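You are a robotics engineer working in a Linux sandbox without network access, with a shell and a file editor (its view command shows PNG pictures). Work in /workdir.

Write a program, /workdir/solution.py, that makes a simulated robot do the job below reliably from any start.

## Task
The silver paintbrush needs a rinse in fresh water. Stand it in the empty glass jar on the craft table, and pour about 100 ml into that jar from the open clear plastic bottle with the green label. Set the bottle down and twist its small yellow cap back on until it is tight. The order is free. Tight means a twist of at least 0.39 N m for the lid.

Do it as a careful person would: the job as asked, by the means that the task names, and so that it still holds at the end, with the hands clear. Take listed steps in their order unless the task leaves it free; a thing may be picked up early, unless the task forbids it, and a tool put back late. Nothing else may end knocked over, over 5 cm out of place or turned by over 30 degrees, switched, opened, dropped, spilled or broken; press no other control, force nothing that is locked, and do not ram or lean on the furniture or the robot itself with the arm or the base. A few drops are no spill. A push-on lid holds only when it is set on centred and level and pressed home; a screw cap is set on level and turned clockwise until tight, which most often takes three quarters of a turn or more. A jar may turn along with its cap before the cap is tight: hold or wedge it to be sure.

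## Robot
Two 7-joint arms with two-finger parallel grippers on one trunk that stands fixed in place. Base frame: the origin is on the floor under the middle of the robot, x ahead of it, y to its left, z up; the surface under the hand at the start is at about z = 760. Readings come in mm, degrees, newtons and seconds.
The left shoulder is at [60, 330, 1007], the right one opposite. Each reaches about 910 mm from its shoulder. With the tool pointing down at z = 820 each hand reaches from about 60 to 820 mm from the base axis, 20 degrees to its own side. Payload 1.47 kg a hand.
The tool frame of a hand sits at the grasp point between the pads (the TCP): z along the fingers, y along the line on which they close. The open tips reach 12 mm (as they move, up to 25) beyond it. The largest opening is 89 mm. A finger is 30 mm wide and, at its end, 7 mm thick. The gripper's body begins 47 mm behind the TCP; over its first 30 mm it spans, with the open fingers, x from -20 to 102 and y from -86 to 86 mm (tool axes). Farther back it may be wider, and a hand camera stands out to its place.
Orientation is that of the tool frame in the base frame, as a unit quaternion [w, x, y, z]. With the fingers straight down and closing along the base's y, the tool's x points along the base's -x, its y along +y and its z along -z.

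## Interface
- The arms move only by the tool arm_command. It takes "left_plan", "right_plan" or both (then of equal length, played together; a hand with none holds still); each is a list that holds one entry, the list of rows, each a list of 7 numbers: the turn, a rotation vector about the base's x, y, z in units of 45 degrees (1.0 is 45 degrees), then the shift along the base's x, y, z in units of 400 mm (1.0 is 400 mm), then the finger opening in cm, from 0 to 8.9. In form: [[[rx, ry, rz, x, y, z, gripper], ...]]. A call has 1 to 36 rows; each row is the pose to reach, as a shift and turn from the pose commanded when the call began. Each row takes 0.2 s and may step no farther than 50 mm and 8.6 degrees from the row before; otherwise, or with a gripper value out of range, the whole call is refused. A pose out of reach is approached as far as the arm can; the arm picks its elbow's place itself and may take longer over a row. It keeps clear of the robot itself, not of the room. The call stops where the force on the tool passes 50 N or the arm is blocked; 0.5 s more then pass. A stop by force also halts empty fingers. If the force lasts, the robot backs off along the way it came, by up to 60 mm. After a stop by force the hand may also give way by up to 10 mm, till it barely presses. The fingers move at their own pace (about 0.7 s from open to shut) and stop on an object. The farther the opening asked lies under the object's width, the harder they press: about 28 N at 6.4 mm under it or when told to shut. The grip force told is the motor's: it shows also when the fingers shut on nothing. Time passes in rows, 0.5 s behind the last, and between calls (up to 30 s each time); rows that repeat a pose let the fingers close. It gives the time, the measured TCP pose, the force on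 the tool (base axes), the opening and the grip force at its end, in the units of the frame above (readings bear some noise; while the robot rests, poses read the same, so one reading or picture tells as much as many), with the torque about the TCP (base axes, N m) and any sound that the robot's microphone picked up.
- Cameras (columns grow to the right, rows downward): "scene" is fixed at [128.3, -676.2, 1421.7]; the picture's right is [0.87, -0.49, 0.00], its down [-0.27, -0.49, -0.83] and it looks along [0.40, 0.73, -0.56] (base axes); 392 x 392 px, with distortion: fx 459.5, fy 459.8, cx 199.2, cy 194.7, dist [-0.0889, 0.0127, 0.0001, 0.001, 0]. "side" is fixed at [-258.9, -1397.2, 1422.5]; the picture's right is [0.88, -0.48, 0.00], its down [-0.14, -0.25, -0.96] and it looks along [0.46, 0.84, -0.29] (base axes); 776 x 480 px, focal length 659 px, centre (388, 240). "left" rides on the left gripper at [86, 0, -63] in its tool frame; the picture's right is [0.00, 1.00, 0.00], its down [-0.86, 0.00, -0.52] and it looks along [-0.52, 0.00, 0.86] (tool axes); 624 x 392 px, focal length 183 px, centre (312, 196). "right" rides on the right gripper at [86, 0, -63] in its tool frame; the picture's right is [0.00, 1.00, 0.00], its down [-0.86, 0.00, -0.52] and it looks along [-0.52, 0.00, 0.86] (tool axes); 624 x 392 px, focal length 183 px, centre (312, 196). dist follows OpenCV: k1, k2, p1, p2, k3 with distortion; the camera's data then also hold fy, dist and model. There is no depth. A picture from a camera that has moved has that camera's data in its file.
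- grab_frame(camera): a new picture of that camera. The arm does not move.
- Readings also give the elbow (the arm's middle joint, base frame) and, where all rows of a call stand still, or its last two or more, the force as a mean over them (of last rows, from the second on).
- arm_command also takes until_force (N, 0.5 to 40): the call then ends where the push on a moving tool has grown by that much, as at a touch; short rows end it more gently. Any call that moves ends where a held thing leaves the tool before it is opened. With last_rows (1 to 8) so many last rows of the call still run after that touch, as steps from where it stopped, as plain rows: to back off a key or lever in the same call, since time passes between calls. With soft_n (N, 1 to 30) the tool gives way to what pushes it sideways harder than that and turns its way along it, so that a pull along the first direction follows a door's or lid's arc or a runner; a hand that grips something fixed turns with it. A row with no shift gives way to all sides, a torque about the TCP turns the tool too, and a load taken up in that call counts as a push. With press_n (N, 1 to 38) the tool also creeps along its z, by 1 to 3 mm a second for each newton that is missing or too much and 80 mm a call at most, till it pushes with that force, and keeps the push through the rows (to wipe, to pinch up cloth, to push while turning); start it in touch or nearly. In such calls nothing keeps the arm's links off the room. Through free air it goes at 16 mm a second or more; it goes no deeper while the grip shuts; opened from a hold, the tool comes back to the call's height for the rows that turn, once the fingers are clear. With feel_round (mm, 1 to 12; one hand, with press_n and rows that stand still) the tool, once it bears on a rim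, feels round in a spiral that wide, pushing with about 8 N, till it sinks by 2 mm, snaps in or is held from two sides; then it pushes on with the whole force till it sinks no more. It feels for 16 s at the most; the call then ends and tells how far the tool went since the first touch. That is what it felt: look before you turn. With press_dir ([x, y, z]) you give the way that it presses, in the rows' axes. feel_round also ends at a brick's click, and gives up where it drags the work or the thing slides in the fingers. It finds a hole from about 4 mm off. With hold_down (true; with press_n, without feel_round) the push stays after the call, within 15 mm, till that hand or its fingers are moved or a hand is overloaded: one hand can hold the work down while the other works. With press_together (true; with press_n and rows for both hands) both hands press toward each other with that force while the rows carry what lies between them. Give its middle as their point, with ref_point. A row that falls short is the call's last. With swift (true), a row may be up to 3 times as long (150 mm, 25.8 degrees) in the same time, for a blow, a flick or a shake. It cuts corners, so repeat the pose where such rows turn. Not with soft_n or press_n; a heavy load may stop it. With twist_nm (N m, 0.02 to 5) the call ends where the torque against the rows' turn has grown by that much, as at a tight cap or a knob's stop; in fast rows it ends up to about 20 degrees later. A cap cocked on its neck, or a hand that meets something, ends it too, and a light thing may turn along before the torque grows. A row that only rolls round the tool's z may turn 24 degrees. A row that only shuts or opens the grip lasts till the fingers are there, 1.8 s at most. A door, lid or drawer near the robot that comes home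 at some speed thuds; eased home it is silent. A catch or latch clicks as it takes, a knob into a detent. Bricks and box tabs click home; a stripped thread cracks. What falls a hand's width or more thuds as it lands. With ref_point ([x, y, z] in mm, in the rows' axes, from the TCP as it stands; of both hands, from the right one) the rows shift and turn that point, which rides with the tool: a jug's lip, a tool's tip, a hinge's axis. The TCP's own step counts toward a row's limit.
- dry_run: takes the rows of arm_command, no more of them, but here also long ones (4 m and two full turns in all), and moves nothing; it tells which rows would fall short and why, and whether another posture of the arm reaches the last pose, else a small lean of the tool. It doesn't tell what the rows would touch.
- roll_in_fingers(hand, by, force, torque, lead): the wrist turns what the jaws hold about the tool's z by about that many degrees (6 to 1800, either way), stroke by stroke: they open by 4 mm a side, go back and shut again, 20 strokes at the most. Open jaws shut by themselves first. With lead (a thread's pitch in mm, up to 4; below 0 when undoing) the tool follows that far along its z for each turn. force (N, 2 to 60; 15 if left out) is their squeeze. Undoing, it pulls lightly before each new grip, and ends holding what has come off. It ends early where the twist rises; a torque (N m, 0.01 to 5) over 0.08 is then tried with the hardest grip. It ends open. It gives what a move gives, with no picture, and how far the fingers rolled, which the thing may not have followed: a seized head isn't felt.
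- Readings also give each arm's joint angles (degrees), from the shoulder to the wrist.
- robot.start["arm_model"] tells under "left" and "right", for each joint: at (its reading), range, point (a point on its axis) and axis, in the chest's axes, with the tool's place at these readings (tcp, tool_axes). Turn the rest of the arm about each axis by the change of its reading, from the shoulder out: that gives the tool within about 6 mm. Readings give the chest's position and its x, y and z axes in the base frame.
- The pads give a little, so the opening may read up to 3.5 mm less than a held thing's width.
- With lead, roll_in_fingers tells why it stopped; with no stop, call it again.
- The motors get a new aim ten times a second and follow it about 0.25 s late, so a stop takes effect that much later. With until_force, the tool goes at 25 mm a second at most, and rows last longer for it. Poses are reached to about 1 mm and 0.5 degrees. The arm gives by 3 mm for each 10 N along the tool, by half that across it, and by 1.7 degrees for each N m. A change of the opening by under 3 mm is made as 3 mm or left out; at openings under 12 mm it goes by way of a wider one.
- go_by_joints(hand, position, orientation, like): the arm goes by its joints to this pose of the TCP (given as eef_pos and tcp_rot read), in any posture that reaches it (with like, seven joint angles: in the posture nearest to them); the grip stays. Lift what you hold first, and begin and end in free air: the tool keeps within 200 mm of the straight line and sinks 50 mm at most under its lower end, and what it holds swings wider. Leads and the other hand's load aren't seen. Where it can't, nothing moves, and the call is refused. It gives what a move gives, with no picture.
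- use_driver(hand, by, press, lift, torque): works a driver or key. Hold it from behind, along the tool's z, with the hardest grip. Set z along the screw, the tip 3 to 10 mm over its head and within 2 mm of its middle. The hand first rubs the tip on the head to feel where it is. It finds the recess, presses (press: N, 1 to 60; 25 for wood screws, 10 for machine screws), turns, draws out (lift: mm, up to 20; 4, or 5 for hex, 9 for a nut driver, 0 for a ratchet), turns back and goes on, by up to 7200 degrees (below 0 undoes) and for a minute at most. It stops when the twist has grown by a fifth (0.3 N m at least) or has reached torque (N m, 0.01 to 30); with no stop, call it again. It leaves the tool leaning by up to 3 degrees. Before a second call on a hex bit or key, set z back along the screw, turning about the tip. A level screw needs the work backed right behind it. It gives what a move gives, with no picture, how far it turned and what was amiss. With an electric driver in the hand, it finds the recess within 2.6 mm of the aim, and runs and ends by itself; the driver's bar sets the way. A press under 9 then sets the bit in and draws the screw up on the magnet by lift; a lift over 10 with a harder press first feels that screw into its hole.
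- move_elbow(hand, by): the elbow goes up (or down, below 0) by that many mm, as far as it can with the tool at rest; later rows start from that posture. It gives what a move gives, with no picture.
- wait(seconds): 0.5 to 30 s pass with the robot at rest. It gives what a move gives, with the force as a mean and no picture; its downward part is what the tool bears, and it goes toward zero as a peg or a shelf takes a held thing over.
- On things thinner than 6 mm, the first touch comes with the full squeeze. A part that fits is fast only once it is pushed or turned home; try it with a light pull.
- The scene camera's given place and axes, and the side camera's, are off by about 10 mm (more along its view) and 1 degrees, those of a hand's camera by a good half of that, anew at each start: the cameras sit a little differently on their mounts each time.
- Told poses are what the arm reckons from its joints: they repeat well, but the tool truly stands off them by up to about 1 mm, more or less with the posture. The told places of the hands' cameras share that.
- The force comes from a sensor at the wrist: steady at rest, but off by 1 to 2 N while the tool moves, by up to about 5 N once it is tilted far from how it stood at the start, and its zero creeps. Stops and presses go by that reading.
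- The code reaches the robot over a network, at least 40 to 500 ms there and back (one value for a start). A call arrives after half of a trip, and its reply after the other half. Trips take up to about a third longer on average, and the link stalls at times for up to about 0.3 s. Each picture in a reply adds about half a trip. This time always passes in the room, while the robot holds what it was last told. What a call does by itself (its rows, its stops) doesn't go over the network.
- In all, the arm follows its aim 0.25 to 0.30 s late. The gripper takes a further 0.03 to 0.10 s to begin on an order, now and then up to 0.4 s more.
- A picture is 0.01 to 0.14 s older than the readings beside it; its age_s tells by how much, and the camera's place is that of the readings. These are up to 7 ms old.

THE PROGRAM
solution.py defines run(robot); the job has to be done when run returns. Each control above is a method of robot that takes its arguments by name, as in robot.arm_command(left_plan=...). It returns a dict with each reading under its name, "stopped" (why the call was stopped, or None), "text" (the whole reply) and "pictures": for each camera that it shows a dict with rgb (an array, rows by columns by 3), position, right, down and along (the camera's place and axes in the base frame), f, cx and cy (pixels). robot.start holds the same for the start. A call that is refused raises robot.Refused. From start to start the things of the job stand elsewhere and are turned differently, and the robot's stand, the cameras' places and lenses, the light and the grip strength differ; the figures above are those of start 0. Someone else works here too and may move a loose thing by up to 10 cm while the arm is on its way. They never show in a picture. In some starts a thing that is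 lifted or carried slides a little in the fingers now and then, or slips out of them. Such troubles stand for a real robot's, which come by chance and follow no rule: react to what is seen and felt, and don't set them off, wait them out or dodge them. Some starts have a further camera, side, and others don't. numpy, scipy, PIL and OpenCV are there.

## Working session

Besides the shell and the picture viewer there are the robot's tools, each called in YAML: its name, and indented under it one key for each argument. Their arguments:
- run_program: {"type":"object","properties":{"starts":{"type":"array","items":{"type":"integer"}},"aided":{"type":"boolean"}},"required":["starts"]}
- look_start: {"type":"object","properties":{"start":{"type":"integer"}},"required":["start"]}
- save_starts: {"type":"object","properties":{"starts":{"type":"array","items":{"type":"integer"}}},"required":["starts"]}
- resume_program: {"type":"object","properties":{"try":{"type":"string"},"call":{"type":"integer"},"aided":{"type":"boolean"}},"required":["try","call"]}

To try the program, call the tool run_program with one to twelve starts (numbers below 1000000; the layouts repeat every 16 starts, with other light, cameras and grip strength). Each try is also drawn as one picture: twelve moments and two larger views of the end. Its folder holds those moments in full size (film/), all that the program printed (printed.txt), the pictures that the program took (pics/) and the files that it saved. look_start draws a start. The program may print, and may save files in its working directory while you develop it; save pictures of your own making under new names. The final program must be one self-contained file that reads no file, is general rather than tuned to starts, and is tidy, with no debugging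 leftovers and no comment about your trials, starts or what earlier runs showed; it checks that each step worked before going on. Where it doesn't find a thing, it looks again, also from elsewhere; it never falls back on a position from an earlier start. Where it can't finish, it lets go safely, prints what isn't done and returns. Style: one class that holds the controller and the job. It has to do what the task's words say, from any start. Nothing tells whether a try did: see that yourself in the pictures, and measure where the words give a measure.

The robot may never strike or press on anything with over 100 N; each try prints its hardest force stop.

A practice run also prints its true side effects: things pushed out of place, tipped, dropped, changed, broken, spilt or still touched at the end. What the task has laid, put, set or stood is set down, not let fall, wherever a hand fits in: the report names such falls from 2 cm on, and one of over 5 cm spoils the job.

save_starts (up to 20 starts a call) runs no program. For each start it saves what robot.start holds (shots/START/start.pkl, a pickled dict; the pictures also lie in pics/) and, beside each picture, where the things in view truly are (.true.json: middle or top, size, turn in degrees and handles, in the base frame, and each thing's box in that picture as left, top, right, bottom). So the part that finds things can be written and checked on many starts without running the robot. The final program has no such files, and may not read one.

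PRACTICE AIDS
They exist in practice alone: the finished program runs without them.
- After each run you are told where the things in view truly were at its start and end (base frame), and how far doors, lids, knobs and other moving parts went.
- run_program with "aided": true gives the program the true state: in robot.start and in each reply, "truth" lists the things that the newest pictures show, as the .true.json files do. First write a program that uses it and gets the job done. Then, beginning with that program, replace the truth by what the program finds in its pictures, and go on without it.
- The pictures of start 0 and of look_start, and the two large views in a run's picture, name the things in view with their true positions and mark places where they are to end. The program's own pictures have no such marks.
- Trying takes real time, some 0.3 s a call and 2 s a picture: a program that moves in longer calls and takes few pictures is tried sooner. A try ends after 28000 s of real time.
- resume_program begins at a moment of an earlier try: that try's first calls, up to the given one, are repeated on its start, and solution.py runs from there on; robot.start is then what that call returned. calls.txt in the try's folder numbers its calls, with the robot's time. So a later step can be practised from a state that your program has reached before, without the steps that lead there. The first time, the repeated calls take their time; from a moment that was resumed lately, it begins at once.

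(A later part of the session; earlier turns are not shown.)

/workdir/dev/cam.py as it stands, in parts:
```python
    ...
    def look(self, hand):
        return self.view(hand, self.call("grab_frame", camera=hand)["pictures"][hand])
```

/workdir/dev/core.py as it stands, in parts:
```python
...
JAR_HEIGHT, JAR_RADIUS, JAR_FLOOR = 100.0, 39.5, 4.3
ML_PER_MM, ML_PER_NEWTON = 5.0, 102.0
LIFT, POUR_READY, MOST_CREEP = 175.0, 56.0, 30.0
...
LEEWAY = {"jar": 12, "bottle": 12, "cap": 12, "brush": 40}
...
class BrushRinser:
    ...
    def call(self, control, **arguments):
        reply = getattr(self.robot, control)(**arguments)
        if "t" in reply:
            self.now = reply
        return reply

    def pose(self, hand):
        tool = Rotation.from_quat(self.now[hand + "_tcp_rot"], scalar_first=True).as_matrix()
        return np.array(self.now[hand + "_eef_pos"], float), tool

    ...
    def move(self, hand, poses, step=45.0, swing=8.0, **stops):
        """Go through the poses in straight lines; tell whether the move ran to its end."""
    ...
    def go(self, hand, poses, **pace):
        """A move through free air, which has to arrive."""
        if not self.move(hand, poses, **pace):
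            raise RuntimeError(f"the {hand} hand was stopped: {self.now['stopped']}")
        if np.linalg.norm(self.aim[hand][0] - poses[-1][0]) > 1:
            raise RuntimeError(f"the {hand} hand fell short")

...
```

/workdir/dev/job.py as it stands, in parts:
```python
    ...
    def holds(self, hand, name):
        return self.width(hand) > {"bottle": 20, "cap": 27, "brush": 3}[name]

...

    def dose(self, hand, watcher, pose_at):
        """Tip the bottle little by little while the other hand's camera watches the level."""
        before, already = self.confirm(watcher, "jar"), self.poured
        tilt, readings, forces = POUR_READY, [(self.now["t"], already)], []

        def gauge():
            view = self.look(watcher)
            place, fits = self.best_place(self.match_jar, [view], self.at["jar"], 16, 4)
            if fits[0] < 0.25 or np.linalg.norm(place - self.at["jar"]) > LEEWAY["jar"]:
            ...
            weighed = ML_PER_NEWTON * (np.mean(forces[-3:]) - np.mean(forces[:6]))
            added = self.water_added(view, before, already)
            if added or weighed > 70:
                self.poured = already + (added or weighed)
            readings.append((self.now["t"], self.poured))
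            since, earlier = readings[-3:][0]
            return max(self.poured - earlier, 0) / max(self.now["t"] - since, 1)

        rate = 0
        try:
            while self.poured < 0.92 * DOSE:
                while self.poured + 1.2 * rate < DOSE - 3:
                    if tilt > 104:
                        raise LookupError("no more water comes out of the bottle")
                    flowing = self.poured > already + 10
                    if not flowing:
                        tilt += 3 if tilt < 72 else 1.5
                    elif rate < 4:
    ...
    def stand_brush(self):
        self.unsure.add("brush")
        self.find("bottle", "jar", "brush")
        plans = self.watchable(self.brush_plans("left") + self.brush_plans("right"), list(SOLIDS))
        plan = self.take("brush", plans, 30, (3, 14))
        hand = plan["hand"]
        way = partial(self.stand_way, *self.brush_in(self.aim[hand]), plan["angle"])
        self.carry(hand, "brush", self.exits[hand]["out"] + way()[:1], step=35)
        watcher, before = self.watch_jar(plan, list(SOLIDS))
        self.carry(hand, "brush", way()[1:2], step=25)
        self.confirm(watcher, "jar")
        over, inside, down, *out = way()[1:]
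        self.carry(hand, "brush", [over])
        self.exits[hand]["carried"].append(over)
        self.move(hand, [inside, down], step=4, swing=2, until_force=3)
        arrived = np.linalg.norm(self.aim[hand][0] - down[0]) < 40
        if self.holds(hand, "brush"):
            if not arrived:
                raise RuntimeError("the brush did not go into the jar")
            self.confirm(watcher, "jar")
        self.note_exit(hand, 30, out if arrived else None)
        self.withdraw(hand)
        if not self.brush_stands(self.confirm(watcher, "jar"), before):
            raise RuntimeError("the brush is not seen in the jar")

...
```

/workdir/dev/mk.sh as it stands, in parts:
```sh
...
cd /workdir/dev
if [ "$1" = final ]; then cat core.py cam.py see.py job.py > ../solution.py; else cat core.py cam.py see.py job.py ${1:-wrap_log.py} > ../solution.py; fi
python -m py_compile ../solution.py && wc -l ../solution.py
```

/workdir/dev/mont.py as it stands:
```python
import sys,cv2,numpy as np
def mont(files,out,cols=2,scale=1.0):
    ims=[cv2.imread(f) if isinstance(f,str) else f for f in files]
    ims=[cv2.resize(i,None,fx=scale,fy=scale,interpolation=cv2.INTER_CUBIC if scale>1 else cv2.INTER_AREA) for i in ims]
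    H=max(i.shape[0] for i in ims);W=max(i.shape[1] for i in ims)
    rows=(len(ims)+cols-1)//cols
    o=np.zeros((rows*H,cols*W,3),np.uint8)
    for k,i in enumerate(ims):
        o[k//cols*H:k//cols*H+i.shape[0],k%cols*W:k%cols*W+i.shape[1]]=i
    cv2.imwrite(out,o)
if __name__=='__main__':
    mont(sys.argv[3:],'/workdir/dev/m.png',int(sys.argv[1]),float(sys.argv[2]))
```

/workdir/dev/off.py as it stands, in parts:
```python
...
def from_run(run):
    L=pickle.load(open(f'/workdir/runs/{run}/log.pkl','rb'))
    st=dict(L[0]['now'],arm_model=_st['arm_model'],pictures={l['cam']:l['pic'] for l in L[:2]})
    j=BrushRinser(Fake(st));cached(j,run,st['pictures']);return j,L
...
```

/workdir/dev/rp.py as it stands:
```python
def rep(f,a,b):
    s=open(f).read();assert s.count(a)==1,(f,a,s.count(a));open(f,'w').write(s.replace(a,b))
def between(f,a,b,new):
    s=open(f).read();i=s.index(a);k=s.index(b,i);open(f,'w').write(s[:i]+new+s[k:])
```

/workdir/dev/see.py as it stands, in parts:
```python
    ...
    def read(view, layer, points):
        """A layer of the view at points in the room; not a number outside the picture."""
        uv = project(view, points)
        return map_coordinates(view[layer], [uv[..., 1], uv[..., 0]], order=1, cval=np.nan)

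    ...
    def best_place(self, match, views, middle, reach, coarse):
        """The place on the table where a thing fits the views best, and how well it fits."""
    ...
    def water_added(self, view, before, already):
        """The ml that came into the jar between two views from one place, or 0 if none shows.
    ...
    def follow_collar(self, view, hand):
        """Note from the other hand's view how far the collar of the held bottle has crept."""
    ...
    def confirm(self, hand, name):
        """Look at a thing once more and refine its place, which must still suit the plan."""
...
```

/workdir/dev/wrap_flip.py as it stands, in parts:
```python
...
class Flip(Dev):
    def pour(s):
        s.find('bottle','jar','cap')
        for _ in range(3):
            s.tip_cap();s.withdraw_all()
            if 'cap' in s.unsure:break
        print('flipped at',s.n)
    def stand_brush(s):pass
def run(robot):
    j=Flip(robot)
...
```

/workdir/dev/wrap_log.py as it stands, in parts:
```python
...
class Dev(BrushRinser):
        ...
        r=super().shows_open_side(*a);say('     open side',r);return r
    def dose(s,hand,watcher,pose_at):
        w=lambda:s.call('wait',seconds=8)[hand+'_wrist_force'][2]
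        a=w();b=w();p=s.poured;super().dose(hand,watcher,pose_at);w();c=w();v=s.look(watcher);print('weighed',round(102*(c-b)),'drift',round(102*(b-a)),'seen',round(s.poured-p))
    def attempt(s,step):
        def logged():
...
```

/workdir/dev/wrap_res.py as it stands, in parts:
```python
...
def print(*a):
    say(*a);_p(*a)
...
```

View /workdir/dev/m.png

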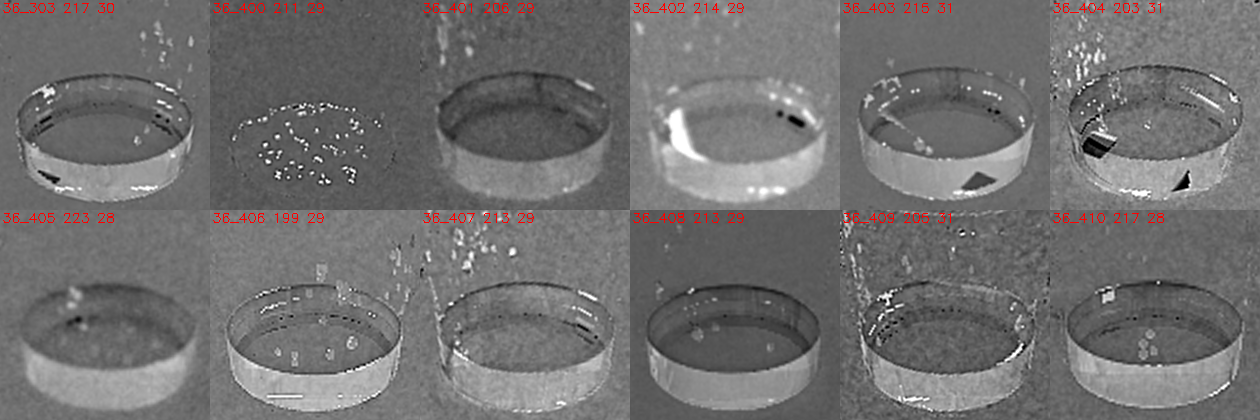

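```bash
cd /workdir/dev; awk '/STEP pour/{f=1} /STEP close/{f=0} f' ../runs/036_start400/out.txt | grep -v "fit jar\|water 0\|gauge<dose" | cut -c1-150; python - <<'E'
from off import *
j,L=from_run('036_start400')
print([(i,l['tag'][:5]) for i,l in enumerate(L) if i<75])
E
```

```text
== STEP pour 13.5
11 go_ l 24.2 [442.2, 29.0, 1091.9] F [0.3, -0.8, -4.1] w 88.8  
   LOOK 2 left confirm<take
     fit bottle [420.6 -48.4] [94.] err 
14 arm l 25.5 [441.7, 29.0, 1092.2] F [0.1, -0.9, -4.1] w 88.8  
15 arm l 31.7 [435.3, 6.9, 956.4] F [0.3, -1.1, -4.0] w 88.8  
   LOOK 3 left confirm<take
     fit bottle [420.2 -49.2] [120.] err 
17 arm l 38.0 [418.4, -54.1, 841.4] F [0.0, -0.7, -3.7] w 88.8  
18 arm l 39.9 [418.7, -54.1, 841.8] F [0.7, -0.6, -3.6] w 60.4  
19 arm l 42.1 [418.6, -54.1, 1016.7] F [0.3, -0.8, -7.2] w 60.4  
   LOOK 4 left check_bottle<bring
21 arm l 44.4 [370.3, -109.9, 1016.5] F [1.0, 0.3, -7.2] w 60.4  
   LOOK 5 left check_bottle<bring
23 go_ r 49.3 [401.6, -211.9, 1050.2] F [0.1, -0.2, 0.1] w 88.8  
   LOOK 6 right confirm<watch_jar
26 arm r 59.2 [401.3, -212.1, 828.2] F [-0.1, -0.1, 0.5] w 88.8  
   LOOK 7 right confirm<watch_jar
28 arm l 60.3 [368.2, -108.2, 1016.6] F [0.8, 0.0, -7.3] w 60.4  
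29 arm l 61.6 [376.3, -100.0, 970.9] F [0.8, 0.4, -7.0] w 60.4  
30 arm l 63.0 [384.9, -91.5, 930.9] F [0.6, 1.0, -6.9] w 60.4  
31 arm l 64.3 [388.9, -87.5, 915.5] F [0.4, 0.9, -5.9] w 60.4  
32 arm l 65.3 [391.5, -84.9, 902.5] F [0.5, 0.9, -5.7] w 60.4  
33 arm l 66.4 [403.2, -74.1, 883.6] F [0.1, 1.0, -5.3] w 60.4  
   LOOK 8 left check_bottle<bring
   LOOK 9 right confirm<dose
38 arm l 86.3 [405.9, -70.2, 880.2] F [0.3, 0.9, -4.8] w 60.4  
40 arm l 88.6 [407.8, -67.8, 876.9] F [0.3, 0.7, -4.7] w 60.4  
42 arm l 90.9 [410.2, -66.0, 873.9] F [0.3, 0.3, -4.5] w 60.4  
44 arm l 93.4 [412.7, -64.3, 870.8] F [-0.1, 0.9, -4.3] w 60.4  
46 arm l 95.8 [413.5, -62.3, 867.5] F [0.4, 0.6, -4.1] w 60.4  
48 arm l 98.1 [415.9, -61.1, 868.3] F [0.0, 0.6, -3.9] w 60.4  
50 arm l 100.5 [416.0, -59.9, 869.4] F [-0.3, 0.5, -3.9] w 60.4  
52 arm l 103.1 [416.5, -59.5, 871.5] F [0.0, 0.6, -3.7] w 60.4  
54 arm l 105.4 [417.1, -59.3, 872.5] F [0.2, 0.7, -3.7] w 60.4  
56 arm l 107.7 [417.6, -59.1, 874.5] F [0.1, 0.3, -3.6] w 60.4  
58 arm l 109.0 [417.6, -59.1, 874.5] F [0.1, 0.1, -3.5] w 60.4  
60 arm l 112.6 [413.6, -63.1, 868.0] F [0.1, 1.0, -4.4] w 60.4  
62 arm l 114.2 [417.0, -59.8, 873.3] F [-0.1, 0.5, -3.6] w 60.4  
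64 arm l 115.5 [417.6, -59.1, 873.1] F [-0.1, 0.5, -3.5] w 60.4  
66 arm l 116.9 [417.7, -59.3, 874.4] F [0.0, 0.8, -3.6] w 60.4  
68 arm l 118.2 [417.5, -59.3, 874.3] F [0.2, 0.4, -3.7] w 60.4  
70 arm l 119.5 [417.4, -59.4, 874.3] F [0.3, 0.8, -3.8] w 60.4  
72 arm l 120.9 [417.4, -59.4, 874.3] F [-0.3, 0.8, -3.9] w 60.4  
74 arm l 122.2 [417.8, -58.7, 874.8] F [-0.1, 0.7, -3.6] w 60.4  
76 arm l 123.7 [417.8, -58.6, 874.7] F [0.0, 0.3, -3.4] w 60.4  
78 arm l 125.0 [417.5, -58.2, 875.6] F [-0.3, 0.7, -3.6] w 60.4  
80 arm l 126.4 [417.5, -58.3, 875.6] F [-0.4, 0.3, -3.5] w 60.4  
82 arm l 127.7 [417.5, -58.3, 875.6] F [0.0, 0.6, -3.7] w 60.4  
84 arm l 129.0 [418.0, -58.1, 876.5] F [0.0, 0.7, -3.3] w 60.4  
86 arm l 130.4 [418.0, -58.1, 876.5] F [0.1, 0.5, -3.5] w 60.4  
88 arm l 131.7 [417.9, -58.0, 876.5] F [0.0, 0.6, -3.5] w 60.4  
90 arm l 135.4 [414.5, -61.5, 866.5] F [-0.1, 0.7, -3.9] w 60.4  
92 arm l 137.0 [417.7, -58.3, 875.3] F [-0.1, 0.4, -4.0] w 60.4  
94 arm l 138.4 [417.7, -58.2, 875.2] F [0.1, 0.5, -3.7] w 60.4  
96 arm l 139.7 [418.4, -58.0, 876.4] F [-0.1, 0.3, -3.5] w 60.4  
98 arm l 141.1 [418.2, -57.8, 876.1] F [0.2, 0.2, -3.9] w 60.4  
100 arm l 142.4 [418.3, -58.0, 877.3] F [0.0, 0.5, -3.7] w 60.4  
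102 arm l 143.8 [418.7, -57.6, 877.0] F [-0.1, 0.4, -3.3] w 60.4  
104 arm l 145.1 [418.6, -57.7, 877.1] F [0.1, 0.4, -3.2] w 60.4  
106 arm l 148.8 [415.1, -60.9, 866.2] F [0.2, 0.5, -4.2] w 60.4  
108 arm l 150.4 [418.4, -58.1, 875.8] F [0.1, 0.3, -3.4] w 60.4  
110 arm l 151.7 [418.4, -58.2, 875.8] F [0.1, 0.7, -3.4] w 60.4  
112 arm l 153.1 [418.3, -58.2, 876.7] F [-0.4, 0.4, -3.4] w 60.4  
114 arm l 157.0 [414.8, -61.2, 865.5] F [0.3, 0.9, -4.2] w 60.4  
116 arm l 158.6 [418.5, -57.6, 875.4] F [0.0, 0.6, -3.6] w 60.4  
118 arm l 159.9 [418.3, -57.7, 875.3] F [0.1, 0.5, -3.8] w 60.4  
120 arm l 161.3 [418.2, -58.0, 876.6] F [-0.2, 0.2, -3.7] w 60.4  
122 arm l 162.6 [418.6, -57.8, 876.5] F [0.0, 0.2, -3.4] w 60.4  
124 arm l 163.9 [418.3, -57.8, 877.5] F [0.4, 0.3, -3.5] w 60.4  
126 arm l 165.2 [418.4, -57.9, 877.5] F [0.5, 0.4, -3.5] w 60.4  
128 arm l 168.8 [414.9, -62.0, 866.7] F [0.2, 0.8, -4.0] w 60.4  
130 arm l 170.4 [418.7, -58.3, 875.3] F [0.1, 0.5, -3.7] w 60.4  
132 arm l 171.7 [418.7, -58.2, 875.2] F [0.1, 0.3, -3.5] w 60.4  
134 arm l 173.2 [418.5, -58.5, 876.0] F [0.3, 0.4, -3.8] w 60.4  
136 arm l 174.5 [418.6, -58.1, 877.4] F [-0.2, 0.6, -3.1] w 60.4  
138 arm l 178.2 [415.2, -61.0, 866.7] F [0.3, 0.6, -4.0] w 60.4  
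140 arm l 179.8 [418.4, -58.2, 875.1] F [0.0, 0.4, -3.4] w 60.4  
142 arm l 181.1 [418.3, -58.4, 875.3] F [0.0, 0.5, -3.3] w 60.4  
144 arm l 182.5 [418.2, -58.4, 875.2] F [-0.1, 0.6, -3.4] w 60.4  
146 arm l 186.2 [414.4, -61.1, 867.1] F [0.1, 0.8, -4.2] w 60.4  
148 arm l 187.7 [418.2, -58.1, 874.5] F [-0.2, 0.4, -3.7] w 60.4  
150 arm l 189.0 [418.2, -58.1, 874.6] F [-0.2, 0.6, -3.4] w 60.4  
152 arm l 190.4 [418.1, -58.2, 874.6] F [-0.2, 0.5, -3.5] w 60.4  
154 arm l 191.7 [418.6, -57.6, 875.4] F [0.0, 0.6, -3.3] w 60.4  
156 arm l 195.2 [414.5, -61.7, 868.4] F [0.1, 1.0, -4.3] w 60.4  
158 arm l 197.1 [404.6, -72.3, 883.4] F [0.4, 0.9, -5.1] w 60.4  
   LOOK 70 right dose<pour
weighed 0 drift 0 seen 100
162 arm r 215.5 [401.3, -212.1, 828.5] F [0.1, -0.3, -0.4] w 88.8  
163 arm r 218.6 [401.4, -212.0, 1050.8] F [0.4, -0.3, -0.2] w 88.8  
164 go_ r 221.6 [309.8, -419.9, 1149.7] F [0.1, -0.2, -0.3] w 88.8  
166 arm r 222.6 [309.9, -419.9, 1149.7] F [0.1, 0.0, -0.3] w 88.8  
167 arm l 227.9 [419.4, -52.8, 1016.8] F [0.6, -0.7, -7.4] w 60.4  
168 arm l 228.9 [419.1, -52.9, 1016.8] F [0.2, -0.9, -7.2] w 60.4  
169 arm l 236.8 [420.0, -53.4, 875.6] F [0.3, -0.7, -7.1] w 60.4  
170 arm l 239.5 [420.0, -53.5, 842.0] F [-0.3, -0.6, -4.4] w 60.4 stopped in row 10 (left hand): the force on the tool changed by as much as was asked
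171 arm l 240.7 [420.0, -53.6, 842.0] F [-0.1, -0.3, -4.2] w 60.4 stopped in row 3 (left hand): the force on the tool changed by as much as was asked;
172 arm l 241.9 [420.0, -53.6, 841.9] F [0.3, -0.5, -4.1] w 88.8  
173 arm l 245.4 [440.3, 28.4, 1091.9] F [0.2, -0.6, -3.9] w 88.8  
   LOOK 71 left withdraw<withdraw_all
     fit bottle [421.2 -48.2] [93.] err 
175 go_ l 248.5 [309.7, 420.2, 1150.3] F [-0.1, 0.2, -1.4] w 88.8  
177 arm l 249.5 [309.9, 419.8, 1150.1] F [-0.2, 0.4, -1.7] w 88.8  
[(0, 'start'), (1, 'start'), (2, 'confi'), (3, 'confi'), (4, 'check'), (5, 'check'), (6, 'confi'), (7, 'confi'), (8, 'check'), (9, 'confi'), (10, 'gauge'), (11, 'gauge'), (12, 'gauge'), (13, 'gauge'), (14, 'gauge'), (15, 'gauge'), (16, 'gauge'), (17, 'gauge'), (18, 'gauge'), (19, 'gauge'), (20, 'gauge'), (21, 'gauge'), (22, 'gauge'), (23, 'gauge'), (24, 'gauge'), (25, 'gauge'), (26, 'gauge'), (27, 'gauge'), (28, 'gauge'), (29, 'gauge'), (30, 'gauge'), (31, 'gauge'), (32, 'gauge'), (33, 'gauge'), (34, 'gauge'), (35, 'gauge'), (36, 'gauge'), (37, 'gauge'), (38, 'gauge'), (39, 'gauge'), (40, 'gauge'), (41, 'gauge'), (42, 'gauge'), (43, 'gauge'), (44, 'gauge'), (45, 'gauge'), (46, 'gauge'), (47, 'gauge'), (48, 'gauge'), (49, 'gauge'), (50, 'gauge'), (51, 'gauge'), (52, 'gauge'), (53, 'gauge'), (54, 'gauge'), (55, 'gauge'), (56, 'gauge'), (57, 'gauge'), (58, 'gauge'), (59, 'gauge'), (60, 'gauge'), (61, 'gauge'), (62, 'gauge'), (63, 'gauge'), (64, 'gauge'), (65, 'gauge'), (66, 'gauge'), (67, 'gauge'), (68, 'gauge'), (69, 'gauge'), (70, 'dose<'), (71, 'withd'), (72, 'confi'), (73, 'confi'), (74, 'confi')]
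```

```bash
cd /workdir/dev; python - <<'E'
import glob,re,numpy as np
W=[];D=[]
for f in sorted(glob.glob('/workdir/runs/0[23]*/out.txt')):
    if f[14:17]<'024':continue
    t=open(f).read()
    for w,d,s in re.findall(r'weighed (-?\d+) drift (-?\d+) seen (\d+)',t):W.append((int(w)-int(s),f[14:-8]))
    for m in re.finditer(r'confirm<stand_brush\n[^\n]*\n\d+ arm \w \S+ \[([^\]]*)\][^\n]*\n\d+ arm \w \S+ \[([^\]]*)\] F \[[^\]]*\] w (\S+) ?(stopped in row \d+)?',t):
        a=np.array(eval(m[1]));b=np.array(eval(m[2]))
        if a[2]-b[2]>5:D.append((round(a[2]-b[2]),m[4] and m[4][15:],f[15:-8].replace('_start',':')))
    x=[float(v) for v in re.findall(r'water (\S+)',t)]
    x=np.array(x);k=np.flatnonzero(x>15)
    if len(k) and (x[k[0]:]==0).any():print('zero after seen',f[14:-8],x[k[0]-2:])
w=np.array([a for a,_ in W]);print(len(w),np.sort(w));print(*sorted(D,key=lambda d:d[0]))
E
```

```text
zero after seen 035_start307 [ 0.   0.  43.5  0.   0.   0.   0.   0.   0.   0.   0.   0.   0.   0.
  0.   0.   0.  19.8 32.2 38.5 46.  49.8 52.2]
67 [-100  -56  -47  -41  -39  -39  -36  -35  -35  -33  -33  -31  -29  -26
  -26  -25  -23  -23  -21  -20  -19  -19  -15  -15  -14  -14  -13  -13
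  -12  -12  -11  -10  -10   -8   -8   -6   -5   -3   -3   -2   -2    0
    1    6    7    8    8    8    8   10   10   11   11   12   14   14
   15   15   17   20   21   27   28   28   35   41   56]
(68, '19', '36:409') (70, '19', '36:409') (106, '29', '34:273') (109, '30', '35:301') (110, '31', '25:112') (110, '31', '25:116') (110, '31', '25:117') (112, '31', '35:307') (113, '32', '24:103') (113, '30', '26:123') (113, '31', '35:305') (114, '31', '24:105') (114, '32', '25:110') (114, '32', '25:113') (114, '32', '26:129') (114, '31', '36:303') (114, '32', '36:402') (115, '32', '26:122') (115, '31', '26:127') (115, '32', '34:232') (115, '32', '34:285') (115, '32', '35:300') (115, '32', '35:304') (115, '32', '35:311') (116, '32', '25:114') (116, '32', '26:128') (116, '31', '35:303') (116, '33', '35:310') (116, '32', '36:400') (116, '32', '36:406') (116, '32', '36:409') (117, '32', '24:101') (117, '33', '25:109') (117, '32', '26:120') (117, '32', '26:124') (117, '32', '26:126') (117, '32', '34:220') (117, '31', '34:257') (117, '33', '35:302') (117, '32', '36:403') (117, '33', '36:408') (118, '32', '24:100') (118, '33', '25:118') (118, '32', '26:121') (118, '33', '34:131') (118, '33', '36:405') (118, '33', '36:407') (118, '33', '36:410') (119, '33', '24:106') (119, '32', '25:108') (119, '33', '25:111') (119, '32', '26:130') (119, '32', '32:130') (119, '33', '34:128') (119, '32', '34:243') (119, '32', '34:254') (119, '32', '34:291') (119, '32', '35:306') (120, '32', '26:125') (120, '33', '33:130') (120, '34', '35:308') (121, '33', '24:102') (121, '34', '24:104') (121, '32', '24:107') (121, '32', '34:228') (121, '34', '34:261') (121, '33', '36:401') (121, '32', '36:404') (122, '33', '25:119') (122, '33', '35:309') (125, '34', '25:115')
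```

```bash
cd /workdir/dev; python - <<'E'
from rp import *
between('job.py','''    def dose(self, hand, watcher, pose_at):''','''        rate = 0
''','''    def weigh(self, hand, pose):
        """What the hand bears, in ml. The sensor's zero shifts with the tilt, so it goes to one pose."""
        back = self.aim[hand]
        self.go(hand, [pose], step=15, swing=5)
        load = -ML_PER_NEWTON * self.call("wait", seconds=4)[hand + "_wrist_force"][2]
        self.go(hand, [back], step=5, swing=2)
        return load

    def dose(self, hand, watcher, pose_at):
        """Tip the bottle little by little while the other hand's camera watches the level.

        If the bottle grows much lighter and still no level shows, its weight is the gauge.
        """
        full = self.weigh(hand, pose_at(POUR_READY))
        before, already = self.confirm(watcher, "jar"), self.poured
        tilt, readings, forces = POUR_READY, [(self.now["t"], already)], []

        def gauge():
            view = self.look(watcher)
            place, fits = self.best_place(self.match_jar, [view], self.at["jar"], 16, 4)
            if fits[0] < 0.25 or np.linalg.norm(place - self.at["jar"]) > LEEWAY["jar"]:
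                self.unsure.add("jar")
                raise RuntimeError("the jar has moved")
            self.follow_collar(view, hand)
            forces.append(self.now[hand + "_wrist_force"][2])
            added = self.water_added(view, before, already)
            if not added and ML_PER_NEWTON * (np.mean(forces[-3:]) - np.mean(forces[:6])) > WEIGHABLE:
                lost = full - self.weigh(hand, pose_at(POUR_READY))
                added = lost if lost > WEIGHABLE else 0
            if added:
                self.poured = already + added
            readings.append((self.now["t"], self.poured))
            since, earlier = readings[-3:][0]
            return max(self.poured - earlier, 0) / max(self.now["t"] - since, 1)

''')
rep('core.py','ML_PER_MM, ML_PER_NEWTON = 5.0, 102.0','ML_PER_MM, ML_PER_NEWTON, WEIGHABLE = 5.0, 102.0, 80.0')
rep('job.py','''        self.move(hand, [inside, down], step=4, swing=2, until_force=3)
        arrived = np.linalg.norm(self.aim[hand][0] - down[0]) < 40
''','''        for _ in range(3):
            self.move(hand, [inside, down], step=4, swing=2, until_force=3)
            arrived = np.linalg.norm(self.aim[hand][0] - down[0]) < 40
            if arrived or not self.holds(hand, "brush"):
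                break
''')
rep('wrap_log.py','''    def dose(s,hand,watcher,pose_at):
        w=lambda:s.call('wait',seconds=8)[hand+'_wrist_force'][2]
        a=w();b=w();p=s.poured;super().dose(hand,watcher,pose_at);w();c=w();v=s.look(watcher);print('weighed',round(102*(c-b)),'drift',round(102*(b-a)),'seen',round(s.poured-p))
''','''    def weigh(s,*a):
        r=super().weigh(*a);print('load',round(r),end='; ');return r
''')
E
./mk.sh; awk 'length>110' core.py cam.py see.py job.py; python sv.py 3 0.66 036_start400:9 036_start400:20 036_start400:69
```

```text
1387 ../solution.py
```

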